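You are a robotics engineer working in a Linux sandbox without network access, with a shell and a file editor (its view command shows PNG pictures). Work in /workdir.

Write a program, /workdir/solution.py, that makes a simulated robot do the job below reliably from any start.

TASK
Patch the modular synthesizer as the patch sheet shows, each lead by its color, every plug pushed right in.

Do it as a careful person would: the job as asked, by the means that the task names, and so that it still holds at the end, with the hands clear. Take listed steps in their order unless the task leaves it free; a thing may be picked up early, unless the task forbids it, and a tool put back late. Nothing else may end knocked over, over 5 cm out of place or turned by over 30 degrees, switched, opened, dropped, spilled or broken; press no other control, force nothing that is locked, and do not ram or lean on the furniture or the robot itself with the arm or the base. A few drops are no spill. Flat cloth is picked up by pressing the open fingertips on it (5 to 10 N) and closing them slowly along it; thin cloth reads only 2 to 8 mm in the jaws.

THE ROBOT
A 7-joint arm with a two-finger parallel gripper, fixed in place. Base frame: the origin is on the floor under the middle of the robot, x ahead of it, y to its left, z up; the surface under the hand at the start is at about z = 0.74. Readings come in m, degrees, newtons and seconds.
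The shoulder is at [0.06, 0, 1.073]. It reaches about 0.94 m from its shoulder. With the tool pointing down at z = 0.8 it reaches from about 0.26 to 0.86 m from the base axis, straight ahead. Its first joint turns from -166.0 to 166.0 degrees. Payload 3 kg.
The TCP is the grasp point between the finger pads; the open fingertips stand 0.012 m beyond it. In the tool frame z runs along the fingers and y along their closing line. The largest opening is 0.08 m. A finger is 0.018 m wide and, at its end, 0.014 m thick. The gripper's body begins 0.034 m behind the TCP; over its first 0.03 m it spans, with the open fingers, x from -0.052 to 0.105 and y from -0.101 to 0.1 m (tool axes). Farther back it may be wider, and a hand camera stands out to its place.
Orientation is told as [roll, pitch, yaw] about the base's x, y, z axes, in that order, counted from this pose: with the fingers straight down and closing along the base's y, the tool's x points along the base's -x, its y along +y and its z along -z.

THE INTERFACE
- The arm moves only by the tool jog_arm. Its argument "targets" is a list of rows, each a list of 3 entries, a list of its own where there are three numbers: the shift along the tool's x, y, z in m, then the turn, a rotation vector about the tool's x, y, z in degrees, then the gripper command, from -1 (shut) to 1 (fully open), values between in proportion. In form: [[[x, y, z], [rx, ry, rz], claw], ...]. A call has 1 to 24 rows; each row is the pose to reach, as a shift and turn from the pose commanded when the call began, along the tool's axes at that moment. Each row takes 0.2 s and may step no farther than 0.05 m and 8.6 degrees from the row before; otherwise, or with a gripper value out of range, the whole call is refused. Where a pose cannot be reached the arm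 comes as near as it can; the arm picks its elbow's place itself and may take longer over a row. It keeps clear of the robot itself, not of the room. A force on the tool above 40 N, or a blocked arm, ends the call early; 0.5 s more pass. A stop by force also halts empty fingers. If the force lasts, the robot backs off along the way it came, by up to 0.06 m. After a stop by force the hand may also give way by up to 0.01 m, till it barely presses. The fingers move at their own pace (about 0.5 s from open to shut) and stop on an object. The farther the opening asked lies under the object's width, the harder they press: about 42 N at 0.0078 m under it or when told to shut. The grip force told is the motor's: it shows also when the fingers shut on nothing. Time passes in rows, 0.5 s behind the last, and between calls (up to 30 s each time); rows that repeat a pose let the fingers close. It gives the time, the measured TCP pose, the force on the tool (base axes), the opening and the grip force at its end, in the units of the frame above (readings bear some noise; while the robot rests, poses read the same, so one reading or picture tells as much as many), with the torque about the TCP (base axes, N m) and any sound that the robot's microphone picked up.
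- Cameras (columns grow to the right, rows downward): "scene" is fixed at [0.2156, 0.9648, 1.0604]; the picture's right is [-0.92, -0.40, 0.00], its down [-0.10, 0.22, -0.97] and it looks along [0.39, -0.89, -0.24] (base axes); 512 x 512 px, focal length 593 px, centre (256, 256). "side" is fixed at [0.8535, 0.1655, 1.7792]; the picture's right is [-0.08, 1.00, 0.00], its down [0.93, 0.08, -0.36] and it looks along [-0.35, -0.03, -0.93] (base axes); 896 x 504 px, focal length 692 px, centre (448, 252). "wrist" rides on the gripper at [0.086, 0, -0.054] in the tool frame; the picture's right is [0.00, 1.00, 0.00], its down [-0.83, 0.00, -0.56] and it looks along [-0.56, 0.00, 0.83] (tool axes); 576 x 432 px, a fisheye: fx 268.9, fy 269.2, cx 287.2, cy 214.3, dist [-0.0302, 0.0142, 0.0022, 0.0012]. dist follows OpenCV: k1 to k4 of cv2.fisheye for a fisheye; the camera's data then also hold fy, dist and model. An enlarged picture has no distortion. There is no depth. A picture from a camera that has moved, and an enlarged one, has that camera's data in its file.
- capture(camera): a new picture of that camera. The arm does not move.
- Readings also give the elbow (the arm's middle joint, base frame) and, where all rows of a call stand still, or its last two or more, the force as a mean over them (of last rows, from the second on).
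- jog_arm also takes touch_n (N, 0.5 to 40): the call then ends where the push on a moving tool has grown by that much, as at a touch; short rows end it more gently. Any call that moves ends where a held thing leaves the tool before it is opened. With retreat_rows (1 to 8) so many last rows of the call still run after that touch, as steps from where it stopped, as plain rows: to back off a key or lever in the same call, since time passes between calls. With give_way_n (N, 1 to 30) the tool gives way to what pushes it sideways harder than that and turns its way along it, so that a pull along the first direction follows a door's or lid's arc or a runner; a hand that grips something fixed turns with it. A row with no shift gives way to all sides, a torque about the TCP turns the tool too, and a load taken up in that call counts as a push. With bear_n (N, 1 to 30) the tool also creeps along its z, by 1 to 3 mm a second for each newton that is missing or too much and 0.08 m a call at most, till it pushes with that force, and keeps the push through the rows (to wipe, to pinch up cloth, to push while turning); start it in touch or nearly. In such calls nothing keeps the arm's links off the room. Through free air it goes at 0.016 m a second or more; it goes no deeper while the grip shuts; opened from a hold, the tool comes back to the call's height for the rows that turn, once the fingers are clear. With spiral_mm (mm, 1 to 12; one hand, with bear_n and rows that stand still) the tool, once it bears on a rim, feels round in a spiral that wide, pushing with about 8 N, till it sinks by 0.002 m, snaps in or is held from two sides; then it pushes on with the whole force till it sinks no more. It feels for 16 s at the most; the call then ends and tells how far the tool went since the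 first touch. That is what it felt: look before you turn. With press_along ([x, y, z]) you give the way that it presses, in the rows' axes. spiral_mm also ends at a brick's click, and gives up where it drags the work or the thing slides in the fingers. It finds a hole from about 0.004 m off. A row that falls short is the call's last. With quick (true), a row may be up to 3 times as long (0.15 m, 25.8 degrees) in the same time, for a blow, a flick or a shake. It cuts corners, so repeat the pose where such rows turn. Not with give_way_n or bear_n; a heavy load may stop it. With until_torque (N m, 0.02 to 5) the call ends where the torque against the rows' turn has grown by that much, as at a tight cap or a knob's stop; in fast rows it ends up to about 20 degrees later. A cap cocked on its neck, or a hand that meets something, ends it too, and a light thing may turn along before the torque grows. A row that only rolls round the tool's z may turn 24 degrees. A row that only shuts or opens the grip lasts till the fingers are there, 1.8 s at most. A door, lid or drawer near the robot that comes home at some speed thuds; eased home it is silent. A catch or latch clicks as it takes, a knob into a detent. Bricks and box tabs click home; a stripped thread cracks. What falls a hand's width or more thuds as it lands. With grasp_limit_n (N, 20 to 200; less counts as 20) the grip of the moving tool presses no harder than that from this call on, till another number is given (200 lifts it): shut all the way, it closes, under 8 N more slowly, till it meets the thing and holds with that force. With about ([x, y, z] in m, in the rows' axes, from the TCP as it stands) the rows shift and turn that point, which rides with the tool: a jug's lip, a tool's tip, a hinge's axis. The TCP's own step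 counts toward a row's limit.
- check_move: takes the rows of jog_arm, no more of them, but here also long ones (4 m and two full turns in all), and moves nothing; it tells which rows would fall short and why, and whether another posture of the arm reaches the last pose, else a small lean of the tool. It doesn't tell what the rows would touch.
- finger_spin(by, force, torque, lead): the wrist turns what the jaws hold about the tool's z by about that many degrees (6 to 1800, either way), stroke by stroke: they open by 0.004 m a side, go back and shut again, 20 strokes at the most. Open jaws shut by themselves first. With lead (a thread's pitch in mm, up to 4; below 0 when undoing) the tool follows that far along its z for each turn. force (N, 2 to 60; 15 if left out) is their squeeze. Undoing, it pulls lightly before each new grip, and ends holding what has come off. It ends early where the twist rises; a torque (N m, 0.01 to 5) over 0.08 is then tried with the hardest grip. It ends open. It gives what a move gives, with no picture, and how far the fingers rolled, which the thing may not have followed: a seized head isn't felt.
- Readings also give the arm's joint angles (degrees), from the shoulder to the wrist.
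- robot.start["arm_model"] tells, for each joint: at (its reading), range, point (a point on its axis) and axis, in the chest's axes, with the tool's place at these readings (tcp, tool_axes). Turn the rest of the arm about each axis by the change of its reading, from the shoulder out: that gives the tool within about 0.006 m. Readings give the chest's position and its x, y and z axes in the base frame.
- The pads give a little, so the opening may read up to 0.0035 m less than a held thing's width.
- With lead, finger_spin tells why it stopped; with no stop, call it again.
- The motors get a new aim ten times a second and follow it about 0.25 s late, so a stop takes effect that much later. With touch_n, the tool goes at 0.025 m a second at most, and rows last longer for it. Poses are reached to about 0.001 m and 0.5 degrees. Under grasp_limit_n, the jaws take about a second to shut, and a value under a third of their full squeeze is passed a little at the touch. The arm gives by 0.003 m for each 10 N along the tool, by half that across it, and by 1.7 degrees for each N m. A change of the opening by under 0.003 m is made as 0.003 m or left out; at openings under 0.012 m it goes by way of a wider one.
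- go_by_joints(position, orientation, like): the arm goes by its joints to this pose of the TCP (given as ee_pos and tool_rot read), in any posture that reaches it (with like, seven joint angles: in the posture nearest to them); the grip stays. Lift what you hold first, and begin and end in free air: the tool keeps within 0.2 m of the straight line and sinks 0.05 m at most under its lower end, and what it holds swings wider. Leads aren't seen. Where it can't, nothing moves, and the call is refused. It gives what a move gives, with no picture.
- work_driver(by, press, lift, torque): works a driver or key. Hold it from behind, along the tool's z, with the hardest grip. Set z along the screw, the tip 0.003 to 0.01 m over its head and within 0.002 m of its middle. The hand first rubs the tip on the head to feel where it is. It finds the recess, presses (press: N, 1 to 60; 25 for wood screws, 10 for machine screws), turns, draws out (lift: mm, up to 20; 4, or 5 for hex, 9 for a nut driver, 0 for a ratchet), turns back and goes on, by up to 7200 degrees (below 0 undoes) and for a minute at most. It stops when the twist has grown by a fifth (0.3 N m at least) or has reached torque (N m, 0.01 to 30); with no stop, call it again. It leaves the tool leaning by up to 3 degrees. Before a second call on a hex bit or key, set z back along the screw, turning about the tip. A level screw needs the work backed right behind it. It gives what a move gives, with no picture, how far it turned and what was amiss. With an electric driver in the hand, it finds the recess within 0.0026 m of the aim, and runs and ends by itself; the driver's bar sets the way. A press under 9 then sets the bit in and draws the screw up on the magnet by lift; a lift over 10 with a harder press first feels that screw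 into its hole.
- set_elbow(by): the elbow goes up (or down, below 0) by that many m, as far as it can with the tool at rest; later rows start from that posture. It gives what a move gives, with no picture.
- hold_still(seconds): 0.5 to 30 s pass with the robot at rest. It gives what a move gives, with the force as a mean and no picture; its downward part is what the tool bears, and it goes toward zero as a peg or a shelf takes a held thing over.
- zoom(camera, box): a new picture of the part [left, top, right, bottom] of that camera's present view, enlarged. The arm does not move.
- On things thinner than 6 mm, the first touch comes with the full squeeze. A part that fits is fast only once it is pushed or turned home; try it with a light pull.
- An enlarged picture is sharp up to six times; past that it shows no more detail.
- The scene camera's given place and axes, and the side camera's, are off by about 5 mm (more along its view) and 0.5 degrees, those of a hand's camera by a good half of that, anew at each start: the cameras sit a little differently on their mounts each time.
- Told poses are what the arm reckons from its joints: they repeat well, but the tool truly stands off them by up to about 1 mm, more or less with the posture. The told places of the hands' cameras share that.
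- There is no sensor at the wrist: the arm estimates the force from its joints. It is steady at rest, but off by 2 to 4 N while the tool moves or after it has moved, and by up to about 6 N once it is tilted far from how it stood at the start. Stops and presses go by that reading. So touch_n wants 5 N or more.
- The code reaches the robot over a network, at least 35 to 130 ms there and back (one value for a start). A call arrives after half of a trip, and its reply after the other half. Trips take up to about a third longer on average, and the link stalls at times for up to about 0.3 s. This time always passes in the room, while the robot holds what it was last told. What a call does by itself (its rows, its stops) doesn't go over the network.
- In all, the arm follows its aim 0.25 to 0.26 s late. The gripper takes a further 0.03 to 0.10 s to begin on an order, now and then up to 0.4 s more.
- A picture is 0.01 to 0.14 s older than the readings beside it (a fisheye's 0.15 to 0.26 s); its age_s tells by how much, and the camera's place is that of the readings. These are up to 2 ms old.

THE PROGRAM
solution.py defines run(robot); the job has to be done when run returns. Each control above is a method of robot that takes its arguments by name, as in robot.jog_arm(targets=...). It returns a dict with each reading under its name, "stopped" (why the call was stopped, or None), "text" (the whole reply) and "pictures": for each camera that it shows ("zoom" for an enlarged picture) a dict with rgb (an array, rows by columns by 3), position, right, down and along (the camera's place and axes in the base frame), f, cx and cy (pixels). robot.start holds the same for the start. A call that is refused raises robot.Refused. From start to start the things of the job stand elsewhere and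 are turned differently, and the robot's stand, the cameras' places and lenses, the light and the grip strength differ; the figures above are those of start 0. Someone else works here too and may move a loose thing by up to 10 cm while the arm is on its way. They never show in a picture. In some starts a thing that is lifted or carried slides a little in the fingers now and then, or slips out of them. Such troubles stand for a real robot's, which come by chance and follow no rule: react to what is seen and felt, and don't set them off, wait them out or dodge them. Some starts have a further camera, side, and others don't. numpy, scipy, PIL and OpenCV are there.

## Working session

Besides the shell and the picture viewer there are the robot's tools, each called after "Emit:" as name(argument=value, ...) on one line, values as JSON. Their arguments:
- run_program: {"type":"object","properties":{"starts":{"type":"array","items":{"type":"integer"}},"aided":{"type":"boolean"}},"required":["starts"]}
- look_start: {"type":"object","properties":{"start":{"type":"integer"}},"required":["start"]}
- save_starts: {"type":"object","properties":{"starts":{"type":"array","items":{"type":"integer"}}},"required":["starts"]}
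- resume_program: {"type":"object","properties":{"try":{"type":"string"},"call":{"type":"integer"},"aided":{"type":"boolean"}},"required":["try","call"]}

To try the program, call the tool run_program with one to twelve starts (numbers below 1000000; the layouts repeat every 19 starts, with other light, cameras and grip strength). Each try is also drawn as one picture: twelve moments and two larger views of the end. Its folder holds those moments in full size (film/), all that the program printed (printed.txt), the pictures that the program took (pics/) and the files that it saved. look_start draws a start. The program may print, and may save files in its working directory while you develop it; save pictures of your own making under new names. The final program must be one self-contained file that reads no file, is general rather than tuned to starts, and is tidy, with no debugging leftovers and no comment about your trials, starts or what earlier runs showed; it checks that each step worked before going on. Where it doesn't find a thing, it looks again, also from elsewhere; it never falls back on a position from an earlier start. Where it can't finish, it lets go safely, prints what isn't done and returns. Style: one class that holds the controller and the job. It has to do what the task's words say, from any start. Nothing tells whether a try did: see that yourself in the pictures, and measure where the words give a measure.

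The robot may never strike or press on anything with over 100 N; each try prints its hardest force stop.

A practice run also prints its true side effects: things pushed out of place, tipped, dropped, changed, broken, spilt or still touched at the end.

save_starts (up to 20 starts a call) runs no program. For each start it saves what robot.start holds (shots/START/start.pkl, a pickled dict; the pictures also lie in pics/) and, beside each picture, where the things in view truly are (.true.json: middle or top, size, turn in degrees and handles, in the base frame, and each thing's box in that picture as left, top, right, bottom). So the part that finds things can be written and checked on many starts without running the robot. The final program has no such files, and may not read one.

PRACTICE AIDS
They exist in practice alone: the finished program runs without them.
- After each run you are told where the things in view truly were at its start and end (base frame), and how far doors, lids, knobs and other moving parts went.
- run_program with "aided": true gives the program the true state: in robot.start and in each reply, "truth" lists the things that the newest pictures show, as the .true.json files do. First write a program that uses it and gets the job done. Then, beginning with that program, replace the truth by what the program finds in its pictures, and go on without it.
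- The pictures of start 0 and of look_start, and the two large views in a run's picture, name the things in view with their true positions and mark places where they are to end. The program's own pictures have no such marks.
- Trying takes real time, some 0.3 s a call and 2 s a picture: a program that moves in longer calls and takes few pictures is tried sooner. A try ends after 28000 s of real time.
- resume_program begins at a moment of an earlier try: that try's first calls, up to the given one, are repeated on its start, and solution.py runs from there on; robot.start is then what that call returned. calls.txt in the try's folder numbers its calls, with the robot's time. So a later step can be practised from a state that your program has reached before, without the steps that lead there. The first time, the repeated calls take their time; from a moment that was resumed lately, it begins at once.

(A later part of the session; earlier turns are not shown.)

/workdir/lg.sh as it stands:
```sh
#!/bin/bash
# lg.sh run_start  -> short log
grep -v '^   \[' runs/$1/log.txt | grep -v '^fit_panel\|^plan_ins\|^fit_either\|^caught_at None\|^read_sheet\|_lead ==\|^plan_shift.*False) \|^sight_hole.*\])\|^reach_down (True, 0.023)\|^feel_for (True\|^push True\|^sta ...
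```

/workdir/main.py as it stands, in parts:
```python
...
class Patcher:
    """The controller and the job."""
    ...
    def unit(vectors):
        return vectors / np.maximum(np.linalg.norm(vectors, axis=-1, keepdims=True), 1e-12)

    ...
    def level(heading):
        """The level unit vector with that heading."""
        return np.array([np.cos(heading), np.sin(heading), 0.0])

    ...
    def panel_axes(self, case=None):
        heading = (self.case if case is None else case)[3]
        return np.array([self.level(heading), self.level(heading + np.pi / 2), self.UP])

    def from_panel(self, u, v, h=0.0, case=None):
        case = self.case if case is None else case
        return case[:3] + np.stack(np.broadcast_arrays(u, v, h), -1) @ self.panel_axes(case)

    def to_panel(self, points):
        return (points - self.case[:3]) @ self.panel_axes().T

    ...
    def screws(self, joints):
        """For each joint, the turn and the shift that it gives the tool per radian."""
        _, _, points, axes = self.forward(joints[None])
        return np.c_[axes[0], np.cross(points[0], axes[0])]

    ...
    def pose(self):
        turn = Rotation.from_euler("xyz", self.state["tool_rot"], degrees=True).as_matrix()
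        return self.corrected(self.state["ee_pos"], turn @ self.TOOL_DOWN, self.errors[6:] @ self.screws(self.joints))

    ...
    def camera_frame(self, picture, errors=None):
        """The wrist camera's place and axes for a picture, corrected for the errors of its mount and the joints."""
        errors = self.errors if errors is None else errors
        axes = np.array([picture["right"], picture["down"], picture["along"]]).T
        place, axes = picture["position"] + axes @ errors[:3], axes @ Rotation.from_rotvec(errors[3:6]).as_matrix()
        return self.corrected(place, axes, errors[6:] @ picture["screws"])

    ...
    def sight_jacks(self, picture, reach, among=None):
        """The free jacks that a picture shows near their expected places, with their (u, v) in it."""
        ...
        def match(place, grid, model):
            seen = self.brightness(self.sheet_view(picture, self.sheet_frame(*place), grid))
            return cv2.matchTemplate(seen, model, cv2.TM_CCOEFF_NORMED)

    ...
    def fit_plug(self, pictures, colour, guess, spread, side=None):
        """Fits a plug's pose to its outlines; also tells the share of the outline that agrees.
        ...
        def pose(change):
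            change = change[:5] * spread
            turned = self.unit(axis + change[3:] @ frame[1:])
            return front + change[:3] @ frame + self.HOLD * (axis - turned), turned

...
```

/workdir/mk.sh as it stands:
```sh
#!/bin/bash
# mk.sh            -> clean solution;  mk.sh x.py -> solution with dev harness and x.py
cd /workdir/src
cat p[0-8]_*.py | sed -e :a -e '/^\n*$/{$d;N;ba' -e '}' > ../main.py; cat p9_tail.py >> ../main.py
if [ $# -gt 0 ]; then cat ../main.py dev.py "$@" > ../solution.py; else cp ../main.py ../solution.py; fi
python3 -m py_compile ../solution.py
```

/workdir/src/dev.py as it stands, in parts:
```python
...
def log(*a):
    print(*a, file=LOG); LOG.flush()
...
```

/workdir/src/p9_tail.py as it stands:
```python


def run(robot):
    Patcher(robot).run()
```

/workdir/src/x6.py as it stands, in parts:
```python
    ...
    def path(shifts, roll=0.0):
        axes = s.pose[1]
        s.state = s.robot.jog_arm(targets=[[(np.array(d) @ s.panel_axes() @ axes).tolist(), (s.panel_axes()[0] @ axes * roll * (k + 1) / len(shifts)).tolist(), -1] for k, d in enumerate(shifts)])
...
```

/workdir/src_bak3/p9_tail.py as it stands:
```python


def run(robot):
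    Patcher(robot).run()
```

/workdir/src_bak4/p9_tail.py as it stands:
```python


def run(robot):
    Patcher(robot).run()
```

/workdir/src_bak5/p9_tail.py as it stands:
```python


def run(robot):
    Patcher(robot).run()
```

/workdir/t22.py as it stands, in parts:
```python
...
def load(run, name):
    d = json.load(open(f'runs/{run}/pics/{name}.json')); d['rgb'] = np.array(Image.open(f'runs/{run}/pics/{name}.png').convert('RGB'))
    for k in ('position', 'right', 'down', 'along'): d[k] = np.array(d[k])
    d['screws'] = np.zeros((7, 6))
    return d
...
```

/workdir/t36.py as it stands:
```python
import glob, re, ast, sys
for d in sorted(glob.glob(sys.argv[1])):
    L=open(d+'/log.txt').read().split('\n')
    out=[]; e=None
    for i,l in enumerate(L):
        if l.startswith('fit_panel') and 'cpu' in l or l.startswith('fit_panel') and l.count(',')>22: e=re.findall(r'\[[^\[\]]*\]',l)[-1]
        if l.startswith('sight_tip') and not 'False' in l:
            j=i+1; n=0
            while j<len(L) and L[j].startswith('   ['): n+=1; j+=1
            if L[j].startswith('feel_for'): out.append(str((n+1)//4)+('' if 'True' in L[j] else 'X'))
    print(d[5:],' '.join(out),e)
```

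View /workdir/runs/036_start41/film.png

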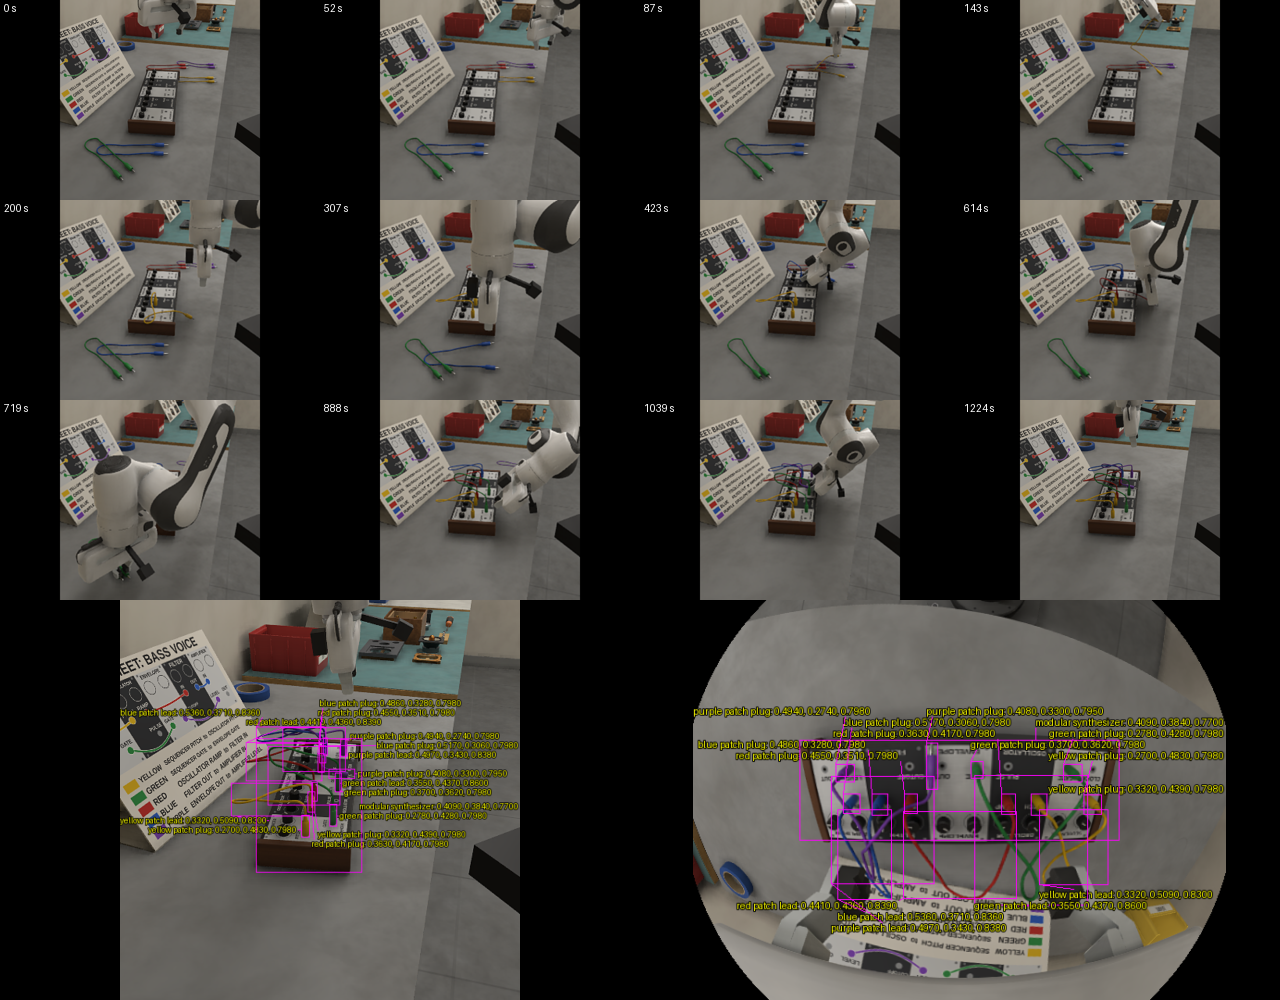

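```bash
cd /workdir; cat > t38.py <<'E'
import glob, re, ast, sys
for d in sorted(sum((glob.glob(a) for a in sys.argv[1:]),[])):
    L=open(d+'/log.txt').read().split('\n')
    for i,l in enumerate(L):
        if l.startswith('sight_tip') and not 'False' in l:
            j=i+1; n=0
            while j<len(L) and L[j].startswith('   ['): n+=1; j+=1
            n=(n+1)//4
            if L[j].startswith('feel_for (True'):
                g=lambda l: (lambda m: (ast.literal_eval(m.group(1)),ast.literal_eval(m.group(2))))(re.search(r"p(\[.*?\]) r.* F(\[.*?\])",l))
                z0=g(L[i+2])[0][2]-0.003
                zs=[round((g(L[i+3+4*k])[0][2]-z0)*1000,1) for k in range(n)]
                k=j+1; P=[]
                while not L[k].startswith('push'):
                    p,F=g(L[k]); P.append((round((p[2]-z0)*1000,1),[round(f) for f in F],'S'*('snap' in L[k]))); k+=1
                tk=[x for x in L[:i] if x.startswith('take')][-1]
                if 'False' in L[k] or zs[-1]>-3.6: print(d[5:],n,re.search(r'tl-?\d+',tk).group(0),zs[-1:],*[f'{a}{b}{c}' for a,b,c in P[:-1]])
E
python3 t38.py 'runs/03[246]_start*'; python3 t36.py 'runs/036*' | cut -c1-50; for d in runs/036_start*; do echo -n "$d: "; grep '^stands_in' $d/log.txt | sed 's/.*), //; s/) *$//' | awk '{print $1}' | tr '\n' ' '; echo; done
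```

```text
032_start20 1 tl0 [-3.4] -13.7[-6, 3, 20]S
032_start22 1 tl24 [-5.9] -12.8[-4, -5, 24] -14.5[-4, -2, 23] -18.0[1, 0, 1]
032_start26 2 tl0 [-3.1] -7.8[-4, 0, 24] -8.1[-5, 0, 28] -12.8[-2, -2, 20]S
032_start26 1 tl33 [-3.2] -12.0[-1, -1, 15]S
034_start19 10 tl30 [-2.9] -6.0[5, -2, 39] -6.1[0, -1, 8]
034_start27 1 tl0 [-2.6] -13.0[-1, 3, 17]S
034_start33 1 tl0 [-4.5] -12.1[3, -2, 31] -12.6[2, -2, 34] -14.1[1, -1, 28]
034_start33 1 tl0 [-5.0] -12.5[3, -1, 32] -14.2[4, 0, 26]
034_start36 1 tl0 [-3.4] -12.1[-1, -1, 20]S
034_start36 1 tl7 [-3.3] -9.5[0, 0, 22] -12.5[0, 0, 21]S
034_start36 1 tl0 [-3.5] -12.4[-3, -3, 22]S
034_start37 2 tl0 [-3.5] -8.6[-1, -3, 29] -14.2[0, -2, 18]S
034_start38 1 tl0 [-3.4] -12.9[3, -3, 14] -14.4[5, 0, 16]S
036_start39 2 tl0 [-5.3] -7.8[-5, 3, 32] -8.3[-6, -1, 32]
036_start40 10 tl0 [-4.1] -5.8[-2, -2, 32] -13.1[-5, -2, 14]
036_start40 2 tl0 [-3.5] -13.4[0, 3, 18]S -13.6[-1, 0, 23] -13.6[0, 3, 28]
036_start41 1 tl40 [-2.6] -12.9[5, 7, 19] -14.6[4, 6, 19] -17.2[4, 6, 18]
036_start45 10 tl0 [-4.9] -6.1[-5, 0, 31] -7.8[-4, 0, 32] -12.9[-6, 0, 19]
036_start47 2 tl28 [-3.1] -13.2[2, 2, 15]S -13.6[2, 1, 21] -13.6[3, 0, 26]
036_start49 4 tl0 [-4.8] -5.9[-1, -1, 37] -6.2[-1, -1, 36]
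036_start49 4 tl0 [-3.2] -5.8[-1, -2, 33] -6.8[0, -1, 33]
036_start39 1 1 2 2 4 1 2 1 1 1 [1.9, 2.9, -1.6, -
036_start40 2 1 2 1 11X 10 2 10 2 2 1 [2.1, -5.1, 
036_start41 2 1 9 1 2 1 1 2 1 1 [0.4, -0.8, 2.0, -
036_start42 3 1 7 1 1 1 1 1 1 1 [-2.1, -0.5, -3.3,
036_start43 1 1 1 1 1 1 1 1 1 1 [-0.8, -0.4, 2.9, 
036_start44 1 1 1 1 1 1 1 2 1 1 [-1.4, -1.2, -0.7,
036_start45 1 1 2 1 1 1 10 1 1 1 [2.2, 0.6, 2.4, 0
036_start46 1 1 1 1 1 1 1 1 2 1 [1.1, 3.2, 1.2, 4.
036_start47 2 2 4 2 4 10 11X 4 10 10 2 [0.6, 1.2, 
036_start48 1 1 1 1 3 1 3 1 1 1 [-0.6, 0.9, -1.9, 
036_start49 1 1 1 1 4 2 1 1 4 1 [0.5, -1.1, -1.5, 
036_start50 7 1 4 1 1 1 1 1 1 1 [2.7, -1.3, 2.8, 0
runs/036_start39: 6.63 6.57 5.94 5.84 5.74 4.89 -0.5 -0.48 4.89 4.9 4.16 4.38 4.57 1.41 0.04 0.22 -0.11 -0.51 -0.27 1.08 0.15 0.36 -0.45 -0.1 -0.35 -0.12 -0.12 
runs/036_start40: 3.53 0.68 0.91 0.99 1.07 0.79 1.0 0.87 -0.68 -0.9 0.24 0.11 0.26 0.12 -0.38 -0.09 0.05 0.27 
runs/036_start41: -0.35 -0.5 -0.03 -0.0 -0.34 -0.09 None -2.04 None None None None -0.53 -0.5 -0.38 0.0 -0.35 -0.11 -0.19 -0.66 2.31 -0.55 None None -6.97 None None -7.35 
runs/036_start42: 0.42 0.16 -0.19 0.37 0.14 0.09 0.41 0.42 -0.14 0.28 0.33 0.38 0.12 0.25 0.66 0.46 
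runs/036_start43: -0.69 -0.56 -0.36 -0.31 -0.62 -0.6 -0.75 -0.3 -0.24 -0.45 -0.52 -0.16 -0.69 -0.62 0.04 -0.37 
runs/036_start44: 0.38 0.6 0.24 0.37 0.58 0.23 0.56 0.6 0.58 0.6 0.43 0.7 0.9 0.36 0.74 0.43 
runs/036_start45: 0.15 -0.01 0.36 0.42 0.16 0.53 4.66 -0.02 0.29 0.04 0.45 0.52 0.37 0.41 0.34 0.37 0.37 0.06 
runs/036_start46: -0.1 -0.03 -0.03 -0.02 -0.2 0.11 -0.17 -0.13 0.2 -0.16 0.02 -0.28 -0.06 -0.25 -0.13 -0.05 
runs/036_start47: -0.69 0.49 -0.99 -1.53 1.05 2.26 1.34 -0.67 0.71 -0.93 -1.32 1.05 1.77 1.15 0.19 0.29 0.68 0.42 
runs/036_start48: -0.19 -0.57 -0.59 -0.48 -0.47 -0.63 -0.4 -0.71 -0.52 -0.65 -0.26 -0.41 -0.56 -0.39 -0.37 -0.16 
runs/036_start49: 7.83 -0.51 -0.26 -0.14 0.26 0.27 0.07 0.61 7.34 -0.08 0.01 0.03 0.01 0.41 -0.2 0.32 -0.01 0.24 0.05 -0.09 
runs/036_start50: -0.47 -0.36 0.34 0.37 0.12 0.31 -0.36 -0.27 0.71 0.65 -0.31 0.17 0.27 0.03 -0.43 -0.28 
```

```bash
cd /workdir; for s in 39 40 43 47; do echo == $s; ./lg.sh 036_start$s 130 | grep -v '^sight_tip True' | grep -B6 -A4 'TROUBLE' | head -36; done
```

```text
== 39
stands_in blue FILTER OUT 5.74 
push False 
press_home  
stands_in blue FILTER OUT 4.89 
push False 
press_home  
begin_lead TROUBLE its plug was not seen to be right in FILTER OUT
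find_plugs blue [[-100 -63 -24] hd-5 tl45 cr0.00 ] 
take blue [0 0 -5] [-100 -64 -24] hd-6 tl45  
find_plugs red [[-39 -324 -41] hd-3 tl1 cr0.00  [-41 -362 -40] hd-3 tl1 cr0.00 ] 
take red [0 44 -3] [-41 -362 -41] hd-3 tl0  
== 40
find_plugs blue [[-134 -67 -33] hd-36 tl25 cr0.00 ] 
take blue [0 13 -36] [-135 -66 -33] hd-36 tl26  
find_plugs red [[-7 -344 -41] hd8 tl0 cr0.00  [-12 -306 -41] hd5 tl0 cr0.00 ] 
take red [0 32 8] [-8 -346 -41] hd8 tl0  
feel_for False [0 -58 -12] 
put_aside  
begin_lead TROUBLE the plug did not find its jack
find_plugs red [[-173 96 -35] hd-14 tl20 cr0.02  [-173 55 -40] hd57 tl1 cr0.00 ] 
caught_at [-0.076 0.148 -0.041] [0.1 0.194] 0.103 
move_case [1.0 0.08] 
find_case [0.5497 0.3896 0.787 0.748] 
== 43
take green [0 44 2] [-66 401 -41] hd2 tl0  
find_plugs green [[-140 141 -31] hd-17 tl28 cr0.00 ] 
take green [0 17 -17] [-139 141 -31] hd-17 tl28  
unfold True 
find_plugs purple [[-114 -441 -40] hd-3 tl0 cr0.00  [-116 -478 -40] hd-3 tl0 cr0.00 ] 
take purple [0 44 -3] [-113 -441 -41] hd-3 tl0  
begin_lead TROUBLE the arm could not follow the way
find_plugs purple [[-114 -443 -40] hd-23 tl1 cr0.00  [-40 -525 -32] hd-170 tl64 cr0.64 ] 
take purple [0 44 -23] [-114 -443 -41] hd-23 tl0  
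unfold True 
find_plugs purple [[-134 -30 -34] hd36 tl22 cr0.00 ] 
== 47
reach_down False 0.012 
take green [0 -1 -61] [-197 347 -41] hd-61 tl0  
find_plugs green [[-220 315 -40] hd-3 tl0 cr0.00  [-186 368 -40] hd-61 tl-2 cr0.00 ] 
take green [0 38 -3] [-217 315 -41] hd-3 tl0  
feel_for False [0 -52 1] 
put_aside  
begin_lead TROUBLE the plug did not find its jack
find_plugs green [[-197 -52 -37] hd26 tl19 cr0.00  [-129 44 -43] hd-73 tl3 cr0.00 ] 
caught_at [-0.076 -0.066 -0.041] [-0.089 -0.037] 0.111 
plan_shift [-197 -52 -37] hd26 tl19 -> [-224 62 -41] hd-0 tl0 [-0.07 0.1 0.04] True 
take green [0 19 -154] [-196 -52 -36] hd26 tl17  
```

```bash
cd /workdir; cat base.py | head -40; ls runs/036_start47/pics | sort -n | sed -n '1,12p'; cat runs/036_start47/pics/$(ls runs/036_start47/pics | grep zoom.json | head -1); nproc
```

```text
import numpy as np, cv2, time, pickle
from scipy.spatial.transform import Rotation as Rot
R0 = np.diag([-1.0, 1.0, -1.0])
def rpy_to_R(rpy):
    return Rot.from_euler('xyz', rpy, degrees=True).as_matrix() @ R0
def R_to_rpy(R):
    return Rot.from_matrix(R @ R0.T).as_euler('xyz', degrees=True)
def tool_R(yaw=0, pitch=0, roll=0):
    return Rot.from_euler('xyz', [roll, pitch, yaw], degrees=True).as_matrix() @ R0
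class Dev:
    def __init__(s, robot):
        s.r = robot; s.last = robot.start
        s.p = np.array(robot.start['ee_pos'], float); s.R = rpy_to_R(robot.start['tool_rot'])
        s.g = 1.0 if robot.start['opening'] > 0.07 else -1.0
        s.n = 0
    def note(s, o, tag=''):
        s.last = o
        print(tag, 't', o['t'], 'p', o['ee_pos'], 'r', o['tool_rot'], 'F', o['wrist_force'], 'T', o['torque'], 'op', o['opening'], o['grip_force'], 'stop', o['stopped'], list(o.get('pictures', {})))
        return o
    def move(s, p=None, R=None, g=None, step=0.04, dstep=8.0, tag='', hold=0, **kw):
        p = s.p if p is None else np.array(p, float); R = s.R if R is None else R
        if g is not None: s.g = g
        while True:
            d = s.R.T @ (p - s.p); rv = Rot.from_matrix(s.R.T @ R).as_rotvec(degrees=True)
            n = max(1, int(np.ceil(np.linalg.norm(d) / step)), int(np.ceil(np.linalg.norm(rv) / dstep)))
            m = min(n, 24 - hold)
            rows = [[(d * k / n).tolist(), (rv * k / n).tolist(), s.g] for k in range(1, m + 1)]
            rows += [rows[-1]] * hold
            o = s.note(s.r.jog_arm(targets=rows, **kw), tag)
            if o['stopped']:
                print(o['text'])
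                s.p = np.array(o['ee_pos']); s.R = rpy_to_R(o['tool_rot']); return o
            s.p = s.p + s.R @ (d * m / n); s.R = s.R @ Rot.from_rotvec(rv * m / n, degrees=True).as_matrix()
            if m == n: return o
    def save(s, name, pic):
        pickle.dump(dict(pic=pic, ee=s.last['ee_pos'], rot=s.last['tool_rot'], op=s.last['opening']), open(name + '.pkl', 'wb'))
    def cap(s, cam, name=None):
        o = s.r.capture(camera=cam); pic = o['pictures'][cam]
        if name: s.save(name, pic)
        return pic
000_scene.json
000_scene.png
000_side.json
000_side.png
000_wrist.json
000_wrist.png
001_wrist.json
001_wrist.png
004_wrist.json
004_wrist.png
008_wrist.json
008_wrist.png
{"position": [0.3094, 0.3562, 1.075], "right": [-0.473, 0.8811, -0.0012], "down": [0.8421, 0.4523, 0.2937], "along": [0.2593, 0.138, -0.9559], "f": 846.6, "cx": 543.4, "cy": 267.2, "age_s": 0.216}2
```

```bash
cd /workdir; ./mk.sh; cat > t39.py <<'E'
# collects held-plug pictures with the offset at which the pin found the hole
import glob, re, ast, sys, json, pickle, os, numpy as np
from PIL import Image
OFF=((0, 0), (1.8, 0), (-1.8, 0), (3.6, 0), (-3.6, 0), (0.9, 1.5), (-0.9, -1.5), (-0.9, 1.5),(0.9, -1.5), (5.4, 0), (-5.4, 0))
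def rd(l):
    m=re.search(r"p(\[.*?\]) r(\[.*?\]) F(\[.*?\]) op(\S+) q(\[.*?\])",l); return [ast.literal_eval(g) for g in m.groups()]
data=[]
for d in sorted(glob.glob('runs/03[46]_start*')):
    L=open(d+'/log.txt').read().split('\n')
    Z=sorted(glob.glob(d+'/pics/*_zoom.png'),key=lambda f:int(os.path.basename(f).split('_')[0]))
    nz=0; last=None
    for i,l in enumerate(L):
        if l.startswith('   [') and l.endswith('zoom'): nz+=1
        if l.startswith('   [') and ' p[' in l: last=rd(l)
        if l.startswith('fit_panel'):
            t=ast.literal_eval(l[10:l.rindex(')')+1]); case,err=t[2],np.array(t[3])/1000
        if l.startswith('take ('): tk=ast.literal_eval(l[5:l.rindex(')')+1]); gs=last
        if l.startswith('sight_hole'): sh=ast.literal_eval(l[11:l.rindex(')')+1])
        if l.startswith('sight_tip'):
            j=i+1; n=0
            while j<len(L) and L[j].startswith('   ['): n+=1; j+=1
            n=(n+1)//4
            hit=OFF[n-1] if L[j].startswith('feel_for (True') else None
            if nz<=len(Z): data.append(dict(d=d,f=Z[nz-1],case=case,err=err,tk=tk,gs=gs,st=last,hit=hit,ok='False' not in l,sh=sh))
    print(d,nz,len(Z))
pickle.dump(data,open('held.pkl','wb')); print(len(data))
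E
python3 t39.py | tail -8
```

```text
runs/036_start44 118 118
runs/036_start45 136 136
runs/036_start46 131 131
runs/036_start47 168 168
runs/036_start48 127 127
runs/036_start49 158 158
runs/036_start50 149 149
225
```

```bash
cd /workdir; cat > t40.py <<'E'
import pickle, json, numpy as np, sys, types
from PIL import Image
from scipy.spatial.transform import Rotation
from main import Patcher
data=pickle.load(open('held.pkl','rb'))
def setup(e):
    n=int(e['d'].split('start')[1])%19
    st=pickle.load(open(f'shots/{n}/start.pkl','rb'))
    s=Patcher(types.SimpleNamespace(start=st)); s.case=np.array(e['case']); s.errors=e['err']
    def state(x): return {'ee_pos':np.array(x[0]),'tool_rot':x[1],'joint angles':x[4]}
    s.state=state(e['gs']); position,axes=s.pose
    m=__import__('re').match(r'(\[.*\]) hd(\S+) tl(\S+)',e['tk'][2]); mid=s.from_panel(*np.array(eval(m.group(1)))/1000); hd,tl=np.radians([float(m.group(2)),float(m.group(3))])
    ax=s.level(s.case[3]+hd)*np.cos(tl)+s.UP*np.sin(tl)
    if tl==0: mid[2]=0.746
    front,axis=(mid-s.HOLD*ax-position)@axes*(1,0,1),s.unit(ax@axes*(1,0,1))
    s.state=state(e['st'])
    pic={k:(np.array(v) if isinstance(v,list) else v) for k,v in json.load(open(e['f'][:-3]+'json')).items()}
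    pic['rgb']=np.array(Image.open(e['f']).convert('RGB')); pic['screws']=s.screws(s.joints)
    return s,pic,e['tk'][0],front,axis
if __name__=='__main__':
    out=[]
    for e in data:
        s,pic,colour,front,axis=setup(e)
        position,axes=s.pose; held=(position+axes@front,axes@axis); back=-s.unit(axes[:,0]*(1,1,0))
        fixed,sh0=s.fit_plug([pic],colour,held,(0.003,0.001,0.0001,0.005,0.002),axes[:,1])
        r=[]
        for sp in ((0.003,0.001,0.001,0.005,0.15),(0.003,0.001,0.0002,0.005,0.15)):
            t,sh=s.fit_plug([pic],colour,held,sp,axes[:,1])
            r+= [((fixed[0]-s.PIN*fixed[1])-(t[0]-s.PIN*t[1]))@back*1000, sh]
        out.append((e['d'][5:],colour,e['tk'][2].split()[-1],e['hit'],np.round([sh0]+r,2),e['f']))
    pickle.dump(out,open('held_fit.pkl','wb'))
    for u in (-3.6,-1.8,-0.9,0,1.8,3.6,5.4,None):
        R=[o for o in out if (o[3] and o[3][0])==u]
        if R: print(u,len(R),np.percentile([o[4][1] for o in R],[5,25,50,75,95]).round(1),np.percentile([o[4][3] for o in R],[5,25,50,75,95]).round(1))
    for o in out:
        if o[3] is None or abs(o[3][0])>3 or '47' in o[0] or '36_start41' in o[0]: print(*o[:5])
E
time python3 t40.py
```

```text
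-1.8 4 [-7.9 -6.2 -5.4 -4.7 -3.5] [-4.  -2.4 -1.6  0.1  3.5]
-0.9 2 [-2.5 -2.4 -2.3 -2.2 -2.1] [-2.  -1.9 -1.7 -1.5 -1.4]
0 168 [-7.1 -4.7 -2.9 -1.2  2. ] [-4.4 -2.5 -1.4 -0.6  6.9]
1.8 30 [-8.  -4.  -1.7 -0.5  4.8] [-4.9 -3.1 -1.4 -0.2  5.3]
3.6 9 [-4.5 -3.5 -2.3  0.4  1.5] [-3.7 -3.1 -1.3 -0.5  1.3]
5.4 7 [-6.  -4.8 -2.2 -1.4  3. ] [-3.8 -2.1 -0.9 -0.2  5.4]
None 4 [-5.4 -2.7 -0.3  6.6 19.7] [-4.1 -2.8 -0.3  7.4 21.2]
034_start19 blue tl30 (5.4, 0) [0.62 4.64 0.68 7.61 0.7 ]
034_start33 green tl0 (3.6, 0) [ 0.75 -3.53  0.8  -0.82  0.78]
034_start35 purple tl28 None [ 0.88 -1.61  0.88  1.6   0.88]
034_start38 purple tl36 None [ 0.1  23.03  0.28 24.69  0.25]
034_start51 blue tl0 (3.6, 0) [ 0.88 -3.66  0.85 -1.81  0.85]
036_start39 red tl0 (3.6, 0) [ 0.88 -0.57  0.85 -0.47  0.85]
036_start40 red tl0 None [ 0.92  1.1   0.95 -2.3   0.92]
036_start40 red tl0 (5.4, 0) [ 0.8  -2.16  0.85 -0.82  0.85]
036_start40 green tl0 (5.4, 0) [ 0.65 -5.59  0.68 -0.86  0.65]
036_start41 yellow tl4 (1.8, 0) [ 0.9  -0.51  0.9  -1.3   0.9 ]
036_start41 yellow tl38 (0, 0) [ 0.88 -0.71  0.88 -1.38  0.88]
036_start41 blue tl0 (0.9, -1.5) [ 0.85 -3.78  0.85 -1.59  0.85]
036_start41 blue tl32 (0, 0) [ 0.78 -6.22  0.78 -0.84  0.78]
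036_start41 red tl0 (1.8, 0) [ 0.88 -1.34  0.88 -2.5   0.88]
036_start41 red tl33 (0, 0) [ 0.92 -0.92  0.92 -1.84  0.92]
036_start41 green tl0 (0, 0) [ 0.75 -8.47  0.85 -2.21  0.82]
036_start41 green tl35 (1.8, 0) [ 0.72 -3.17  0.72  1.41  0.75]
036_start41 purple tl0 (0, 0) [ 0.9  -4.94  0.92 -1.42  0.9 ]
036_start41 purple tl40 (0, 0) [0.57 6.22 0.78 8.38 0.8 ]
036_start45 green tl0 (5.4, 0) [ 0.75 -3.91  0.88  0.39  0.78]
036_start47 red tl0 (1.8, 0) [ 0.88 -1.95  0.9  -3.24  0.9 ]
036_start47 red tl35 (1.8, 0) [ 0.85 -4.18  0.85 -3.82  0.85]
036_start47 blue tl0 (3.6, 0) [ 0.75 -2.77  0.75 -3.27  0.75]
036_start47 blue tl27 (1.8, 0) [ 0.62 -5.    0.7  -5.22  0.7 ]
036_start47 yellow tl0 (3.6, 0) [ 0.88  0.4   0.88 -1.28  0.88]
036_start47 yellow tl32 (5.4, 0) [ 0.9  -0.7   0.9  -1.77  0.9 ]
036_start47 green tl0 None [ 0.68 -6.02  0.78 -4.38  0.7 ]
036_start47 green tl9 (3.6, 0) [ 0.7  -5.08  0.75 -3.94  0.75]
036_start47 green tl21 (5.4, 0) [ 0.62 -6.22  0.68 -4.37  0.65]
036_start47 purple tl0 (5.4, 0) [ 0.75 -2.18  0.75 -2.36  0.75]
036_start47 purple tl28 (1.8, 0) [ 0.75 -5.56  0.75 -4.17  0.75]
036_start49 red tl0 (3.6, 0) [0.85 2.18 0.85 2.25 0.85]
036_start49 purple tl0 (3.6, 0) [ 0.65 -2.29  0.65 -3.06  0.65]
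036_start50 yellow tl0 (3.6, 0) [ 0.82  0.58  0.82 -0.18  0.82]
real	1m5.060s
user	0m50.565s
sys	0m0.580s
```

```bash
cd /workdir; for s in 47 40; do grep '^fit_panel' runs/036_start$s/log.txt | cut -c1-190| head -7; grep '^sight_hole' runs/036_start$s/log.txt | tr -d "'()" | cut -c12- | tr '\n' ';'; echo; grep '^stands_in' runs/036_start$s/log.txt | tr -d "'()" | cut -c11- | tr '\n' ';'; echo; done; for s in 032_start28 032_start21; do grep '^fit_panel' runs/$s/log.txt | cut -c1-190| sed -n 4p; done
```

```text
fit_panel (14, [14], [0.4127, 0.4119, 0.787, 0.4902], [0.0, 1.5, -3.1, -1.2, -1.5, -0.8, 0.0, -0.0, 0.0, -0.0, -0.0, -0.0, 0.0]) 
fit_panel (14, [14], [0.4127, 0.412, 0.787, 0.4901], [0.0, 1.5, -3.1, -1.2, -1.5, -0.8, 0.0, -0.0, 0.0, -0.0, -0.0, -0.0, 0.0]) 
fit_panel (54, [7, 7, 7, 6, 6, 7, 7, 7], [0.4102, 0.4151, 0.787, 0.5056], [0.6, 1.2, -3.4, 0.5, 3.5, -8.2, -0.0, 0.5, 3.9, -0.2, -3.5, 0.3, -0.2]) 
fit_panel (54, [7, 7, 7, 6, 6, 7, 7, 7], [0.4102, 0.4151, 0.787, 0.5056], [0.6, 1.2, -3.4, 0.5, 3.5, -8.2, -0.0, 0.5, 3.9, -0.2, -3.5, 0.2, -0.2]) 
fit_panel (13, [13], [0.4103, 0.4131, 0.787, 0.507], [0.6, 1.2, -3.4, 0.5, 3.5, -8.2, -0.0, 0.5, 3.9, -0.2, -3.5, 0.2, -0.2]) 
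fit_panel (13, [13], [0.4103, 0.4131, 0.787, 0.507], [0.6, 1.2, -3.4, 0.5, 3.5, -8.2, -0.0, 0.5, 3.9, -0.2, -3.5, 0.2, -0.2]) 
fit_panel (4, [4], [0.409, 0.414, 0.787, 0.505], [0.6, 1.2, -3.4, 0.5, 3.5, -8.2, -0.0, 0.5, 3.9, -0.2, -3.5, 0.2, -0.2]) 
FILTER IN, [-1.7, -2.5, -1.3] ;OSCILLATOR RAMP, [0.6, 0.1, 2.1] ;FILTER OUT, [0.6, -1.0, 1.4] ;AMPLIFIER IN, [-0.6, 1.2, 0.0] ;OSCILLATOR PITCH, [0.8, -0.8, 1.6] ;SEQUENCER PITCH, [0.6, 0.4, 2.2] ;ENVELOPE GATE, [0.5, 0.2, 1.8] ;ENVELOPE GATE, [0.5, 0.7, 1.8] ;SEQUENCER GATE, [0.7, 1.1, 2.4] ;AMPLIFIER LEVEL, [0.5, -0.7, 1.2] ;ENVELOPE OUT, [0.4, -0.7, 1.8] ;
red, FILTER IN, -0.69 ;red, OSCILLATOR RAMP, 0.49 ;blue, FILTER OUT, -0.99 ;blue, AMPLIFIER IN, -1.53 ;yellow, OSCILLATOR PITCH, 1.05 ;yellow, SEQUENCER PITCH, 2.26 ;yellow, SEQUENCER PITCH, 1.34 ;red, FILTER IN, -0.67 ;red, OSCILLATOR RAMP, 0.71 ;blue, FILTER OUT, -0.93 ;blue, AMPLIFIER IN, -1.32 ;yellow, OSCILLATOR PITCH, 1.05 ;yellow, SEQUENCER PITCH, 1.77 ;yellow, SEQUENCER PITCH, 1.15 ;green, ENVELOPE GATE, 0.19 ;green, SEQUENCER GATE, 0.29 ;purple, AMPLIFIER LEVEL, 0.68 ;purple, ENVELOPE OUT, 0.42 ;
fit_panel (14, [14], [0.4942, 0.4471, 0.787, 0.6817], [-0.0, -1.7, 3.7, 0.7, 2.2, 1.1, -0.0, 0.1, 0.0, 0.0, 0.1, 0.0, -0.0]) 
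fit_panel (14, [14], [0.4942, 0.4471, 0.787, 0.6816], [0.0, -1.7, 3.7, 0.7, 2.2, 1.1, 0.0, 0.1, 0.0, 0.0, 0.1, 0.0, -0.0]) 
fit_panel (54, [7, 7, 7, 6, 6, 7, 7, 7], [0.4907, 0.4468, 0.787, 0.6755], [2.1, -5.1, 2.6, 5.3, 1.9, 6.0, 0.0, -0.3, -0.7, -1.5, -0.8, -0.4, 0.1]) 
fit_panel (54, [7, 7, 7, 6, 6, 7, 7, 7], [0.4907, 0.4468, 0.787, 0.6755], [2.1, -5.1, 2.6, 5.3, 1.9, 6.1, 0.0, -0.3, -0.7, -1.5, -0.8, -0.4, 0.1]) 
fit_panel (10, [10], [0.4896, 0.4455, 0.787, 0.6749], [2.1, -5.1, 2.6, 5.3, 1.9, 6.1, 0.0, -0.3, -0.7, -1.5, -0.8, -0.4, 0.1]) 
fit_panel (10, [10], [0.4896, 0.4455, 0.787, 0.6749], [2.1, -5.1, 2.6, 5.3, 1.9, 6.1, 0.0, -0.3, -0.7, -1.5, -0.8, -0.4, 0.1]) 
fit_panel (10, [10], [0.4911, 0.4459, 0.787, 0.6752], [2.1, -5.1, 2.6, 5.3, 1.9, 6.1, 0.0, -0.3, -0.7, -1.5, -0.8, -0.4, 0.1]) 
OSCILLATOR PITCH, [0.3, -1.1, 0.8] ;SEQUENCER PITCH, [0.3, -0.9, 1.1] ;FILTER OUT, [0.3, -1.2, 0.8] ;AMPLIFIER IN, [-0.4, 0.4, -1.3] ;FILTER IN, [0.3, 0.2, 1.0] ;FILTER IN, [0.2, -0.3, 0.6] ;OSCILLATOR RAMP, [0.2, -0.2, 0.7] ;SEQUENCER GATE, [0.4, 0.4, 1.3] ;ENVELOPE GATE, [0.3, -0.7, 1.0] ;ENVELOPE OUT, [0.3, -0.9, 0.9] ;AMPLIFIER LEVEL, [-0.5, 1.3, -1.5] ;
red, FILTER IN, 3.53 ;red, FILTER IN, 0.68 ;yellow, OSCILLATOR PITCH, 0.91 ;yellow, SEQUENCER PITCH, 0.99 ;blue, FILTER OUT, 1.07 ;blue, AMPLIFIER IN, 0.79 ;red, FILTER IN, 1.0 ;red, OSCILLATOR RAMP, 0.87 ;yellow, OSCILLATOR PITCH, -0.68 ;yellow, SEQUENCER PITCH, -0.9 ;blue, FILTER OUT, 0.24 ;blue, AMPLIFIER IN, 0.11 ;red, FILTER IN, 0.26 ;red, OSCILLATOR RAMP, 0.12 ;green, SEQUENCER GATE, -0.38 ;green, ENVELOPE GATE, -0.09 ;purple, ENVELOPE OUT, 0.05 ;purple, AMPLIFIER LEVEL, 0.27 ;
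```

Emit:
save_starts(starts=[40,47])

```text
shots/40: start.pkl, pics/000_scene.true.json, pics/000_wrist.true.json, pics/000_side.true.json
shots/47: start.pkl, pics/000_scene.true.json, pics/000_wrist.true.json, pics/000_side.true.json
```

```bash
cd /workdir; cat > t41.py <<'E'
import pickle, json, numpy as np, glob, os
from PIL import Image
from scipy.optimize import least_squares
from t40 import setup, data
out=[]
for e in data:
    if not e['sh'][1]: continue
    s,pic,colour,front,axis=setup(e)
    Z=sorted(glob.glob(e['d']+'/pics/*_zoom.png'),key=lambda f:int(os.path.basename(f).split('_')[0])); f=Z[Z.index(e['f'])-1]
    p={k:(np.array(v) if isinstance(v,list) else v) for k,v in json.load(open(f[:-3]+'json')).items()}
    p['rgb']=np.array(Image.open(f).convert('RGB')); p['screws']=pic['screws']
    seen=s.sight_jacks(p,0.006) or s.sight_jacks(p,0.012)
    if not seen: continue
    eye=s.to_panel(s.camera_frame(p)[0])
    out.append(dict(d=e['d'],hit=e['hit'],sh=e['sh'],eye=eye,seen=seen,tl=e['tk'][2].split()[-1],f=f,back=-s.unit(s.pose[1][:,0]*(1,1,0))@s.panel_axes().T))
pickle.dump(out,open('holes.pkl','wb'))
E
python3 t41.py; cat > t42.py <<'E'
import pickle, numpy as np
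from main import Patcher as P
out=pickle.load(open('holes.pkl','rb'))
def fit(o,prior=(3,3,3),sig=0.15):
    A=[];b=[]
    for n,uv in o['seen'].items():
        t=np.r_[P.JACKS[n],0]; ray=P.unit(np.r_[uv,0]-o['eye']); N=np.eye(3)-np.outer(ray,ray)
        A.append(N/sig); b.append(N@(np.r_[uv,0]-t)*1000/sig)
    A.append(np.diag(1/np.array(prior))); b.append(np.zeros(3))
    A=np.vstack(A); b=np.concatenate(b); x=np.linalg.lstsq(A,b,rcond=None)[0]
    return x, np.sqrt(np.linalg.inv(A.T@A)[0,0])
if __name__=='__main__':
    H=[o for o in out if o['hit']]
    y=np.array([o['hit'][0]+np.array(o['sh'][1])@o['back'] for o in H]); h=np.array([o['sh'][1][2] for o in H]); F=[fit(o) for o in H]; x=np.array([f[0]@o['back'] for f,o in zip(F,H)])
    print('n seen',np.bincount([len(o['seen']) for o in H]),'eye',np.mean([o['eye']-np.r_[P.JACKS[o['sh'][0]],0] for o in H],0).round(3))
    print('corr h',np.corrcoef(h,y)[0,1].round(2),np.polyfit(h,y,1).round(2),'corr fit',np.corrcoef(x,y)[0,1].round(2),np.polyfit(x,y,1).round(2), 'std y',y.std().round(2),'y-x',(y-x).std().round(2))
    for d in sorted({o['d'] for o in H}):
        k=[i for i,o in enumerate(H) if o['d']==d]
        print(d[5:],'y',y[k].round(0).astype(int),'fit',x[k].round(0).astype(int),'h',h[k].mean().round(1))
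E
python3 t42.py
```

```text
n seen [ 0  8 85 94 31  3] eye [-0.106 -0.003  0.037]
corr h 0.57 [1.45 0.65] corr fit 0.39 [0.69 0.22] std y 1.39 y-x 1.3
034_start19 y [ 0  0  0  5  0  0  0 -2  0  0  0] fit [ 0 -1  0 -1 -1  0 -1  0  0 -1  0] h -0.9
034_start27 y [0 0 0 0 2 2 0 0 2 0] fit [1 1 1 1 1 1 1 1 1 1] h 0.1
034_start30 y [0 0 0 0 0 0 0 0 0 0] fit [0 0 1 0 0 0 1 0 0 0] h -0.3
034_start31 y [2 0 0 0 0 0 2 2 0 0] fit [0 0 1 1 1 1 1 2 0 0] h -0.2
034_start33 y [0 0 0 0 0 0 3 0 0 0] fit [-1  1  1  1  1  1  1  1  0  2] h -0.2
034_start35 y [0 0 0 0 0 2 0 0 0 0] fit [-1 -1  1  1  0  0  0  1 -1  0] h 0.1
034_start36 y [0 0 0 0 0 0 0 0 0 0] fit [0 0 1 0 0 0 1 1 1 0] h -0.4
034_start37 y [2 0 2 0 0 2 0 0 0 0] fit [ 0  0  0  0  0  0  0  0 -1 -1] h -0.3
034_start38 y [0 2 0 0 0 0 0 0 0 0] fit [1 1 1 1 1 1 2 1 1 0] h -0.0
034_start51 y [0 0 0 0 4 0 0 0 0 0] fit [1 0 0 0 1 1 0 1 1 0] h -0.2
036_start39 y [0 0 2 2 4 0 2 0 0 0] fit [ 0 -1  0  0  0  0  0  0  0  0] h -0.4
036_start40 y [2 0 2 0 6 2 6 2 2 0] fit [1 0 1 0 1 0 1 1 1 0] h 0.4
036_start41 y [2 0 1 0 2 0 0 2 0 0] fit [0 1 0 0 0 0 1 0 0 0] h -0.5
036_start42 y [-2  0 -1  0  0  0  0  0  0  0] fit [0 0 1 0 1 0 1 1 1 0] h -0.1
036_start43 y [0 0 0 0 0 0 0 0 0 0] fit [0 0 0 0 0 0 0 0 0 0] h -0.2
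036_start44 y [0 0 0 0 0 0 0 2 0 0] fit [0 0 0 0 1 1 2 1 1 1] h 0.1
036_start45 y [0 0 2 0 0 0 5 0 0 0] fit [0 0 0 0 0 1 1 2 0 0] h -0.0
036_start46 y [0 0 0 0 0 0 0 0 2 0] fit [1 1 1 1 0 0 0 1 1 1] h -0.2
036_start47 y [1 2 4 2 4 6 4 6 6 2] fit [0 3 1 1 2 4 3 4 0 1] h 1.3
036_start48 y [ 0  0  0  0 -2  0 -2  0  0  0] fit [ 0 -1 -1 -1 -1 -1 -1  0 -1  0] h -0.4
036_start49 y [0 0 0 0 4 2 0 0 3 0] fit [0 0 0 1 0 0 1 1 0 0] h -0.4
036_start50 y [-1  0  4  0  0  0  0  0  0  0] fit [0 0 1 0 0 1 1 2 0 0] h 0.0
```

```bash
cd /workdir; cat > t43.py <<'E'
from t42 import *
H=[o for o in out if o['hit']]
y=np.array([o['hit'][0]+np.array(o['sh'][1])@o['back'] for o in H])
print('now',(y-np.array([np.array(o['sh'][1])@o['back'] for o in H])).std().round(2))
for prior in ((1.5,3,1),(2,3,1),(3,3,1),(4,3,1)):
  for sig in (0.15,0.4,1.0):
    X=np.array([fit(o,prior,sig)[0] for o in H]); x=np.array([f@o['back'] for f,o in zip(X,H)]); r=y-x
    print(prior,sig,'mean',r.mean().round(2),'std',r.std().round(2),'pct',np.percentile(r,[1,5,50,95,99]).round(1),'47:',x[['47' in o['d'] for o in H]].round(0),X[['47' in o['d'] for o in H],2].mean().round(1))
E
python3 t43.py
```

```text
now 1.3
(1.5, 3, 1) 0.15 mean 0.15 std 1.27 pct [-1.8 -1.2 -0.1  2.7  4.9] 47: [0. 3. 1. 1. 2. 4. 3. 4. 0. 1.] 1.0
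(1.5, 3, 1) 0.4 mean 0.31 std 1.23 pct [-1.4 -0.9 -0.   2.9  5. ] 47: [-0.  3.  1.  1.  2.  3.  2.  3.  1.  1.] 1.0
(1.5, 3, 1) 1.0 mean 0.46 std 1.24 pct [-1.6 -0.4  0.   3.3  5.3] 47: [-1.  2.  1.  0.  1.  2.  1.  1.  1.  1.] 0.9
(2, 3, 1) 0.15 mean 0.13 std 1.27 pct [-1.9 -1.3 -0.1  2.7  4.9] 47: [0. 3. 1. 1. 3. 4. 3. 4. 0. 2.] 0.9
(2, 3, 1) 0.4 mean 0.28 std 1.23 pct [-1.5 -1.   0.   2.8  4.9] 47: [-1.  3.  1.  1.  3.  4.  2.  3.  1.  2.] 0.9
(2, 3, 1) 1.0 mean 0.46 std 1.21 pct [-1.4 -0.5  0.1  3.1  5. ] 47: [-1.  3.  1.  0.  2.  3.  2.  2.  1.  1.] 0.8
(3, 3, 1) 0.15 mean 0.12 std 1.28 pct [-2.  -1.3 -0.1  2.7  4.8] 47: [0. 3. 1. 1. 4. 4. 3. 4. 1. 2.] 0.8
(3, 3, 1) 0.4 mean 0.25 std 1.23 pct [-1.6 -1.1  0.   2.8  4.8] 47: [-1.  4.  1.  1.  4.  4.  3.  4.  1.  2.] 0.8
(3, 3, 1) 1.0 mean 0.44 std 1.19 pct [-1.2 -0.8  0.1  3.   4.6] 47: [-2.  4.  2.  0.  3.  4.  2.  3.  1.  2.] 0.7
(4, 3, 1) 0.15 mean 0.12 std 1.29 pct [-2.1 -1.3 -0.1  2.7  4.8] 47: [0. 3. 1. 1. 4. 4. 3. 5. 1. 2.] 0.8
(4, 3, 1) 0.4 mean 0.24 std 1.25 pct [-1.7 -1.1  0.   2.7  4.7] 47: [-1.  4.  1.  1.  4.  4.  3.  5.  1.  2.] 0.7
(4, 3, 1) 1.0 mean 0.44 std 1.2 pct [-1.4 -0.9  0.2  2.9  4.4] 47: [-2.  4.  2.  0.  4.  5.  3.  4.  2.  3.] 0.6
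```

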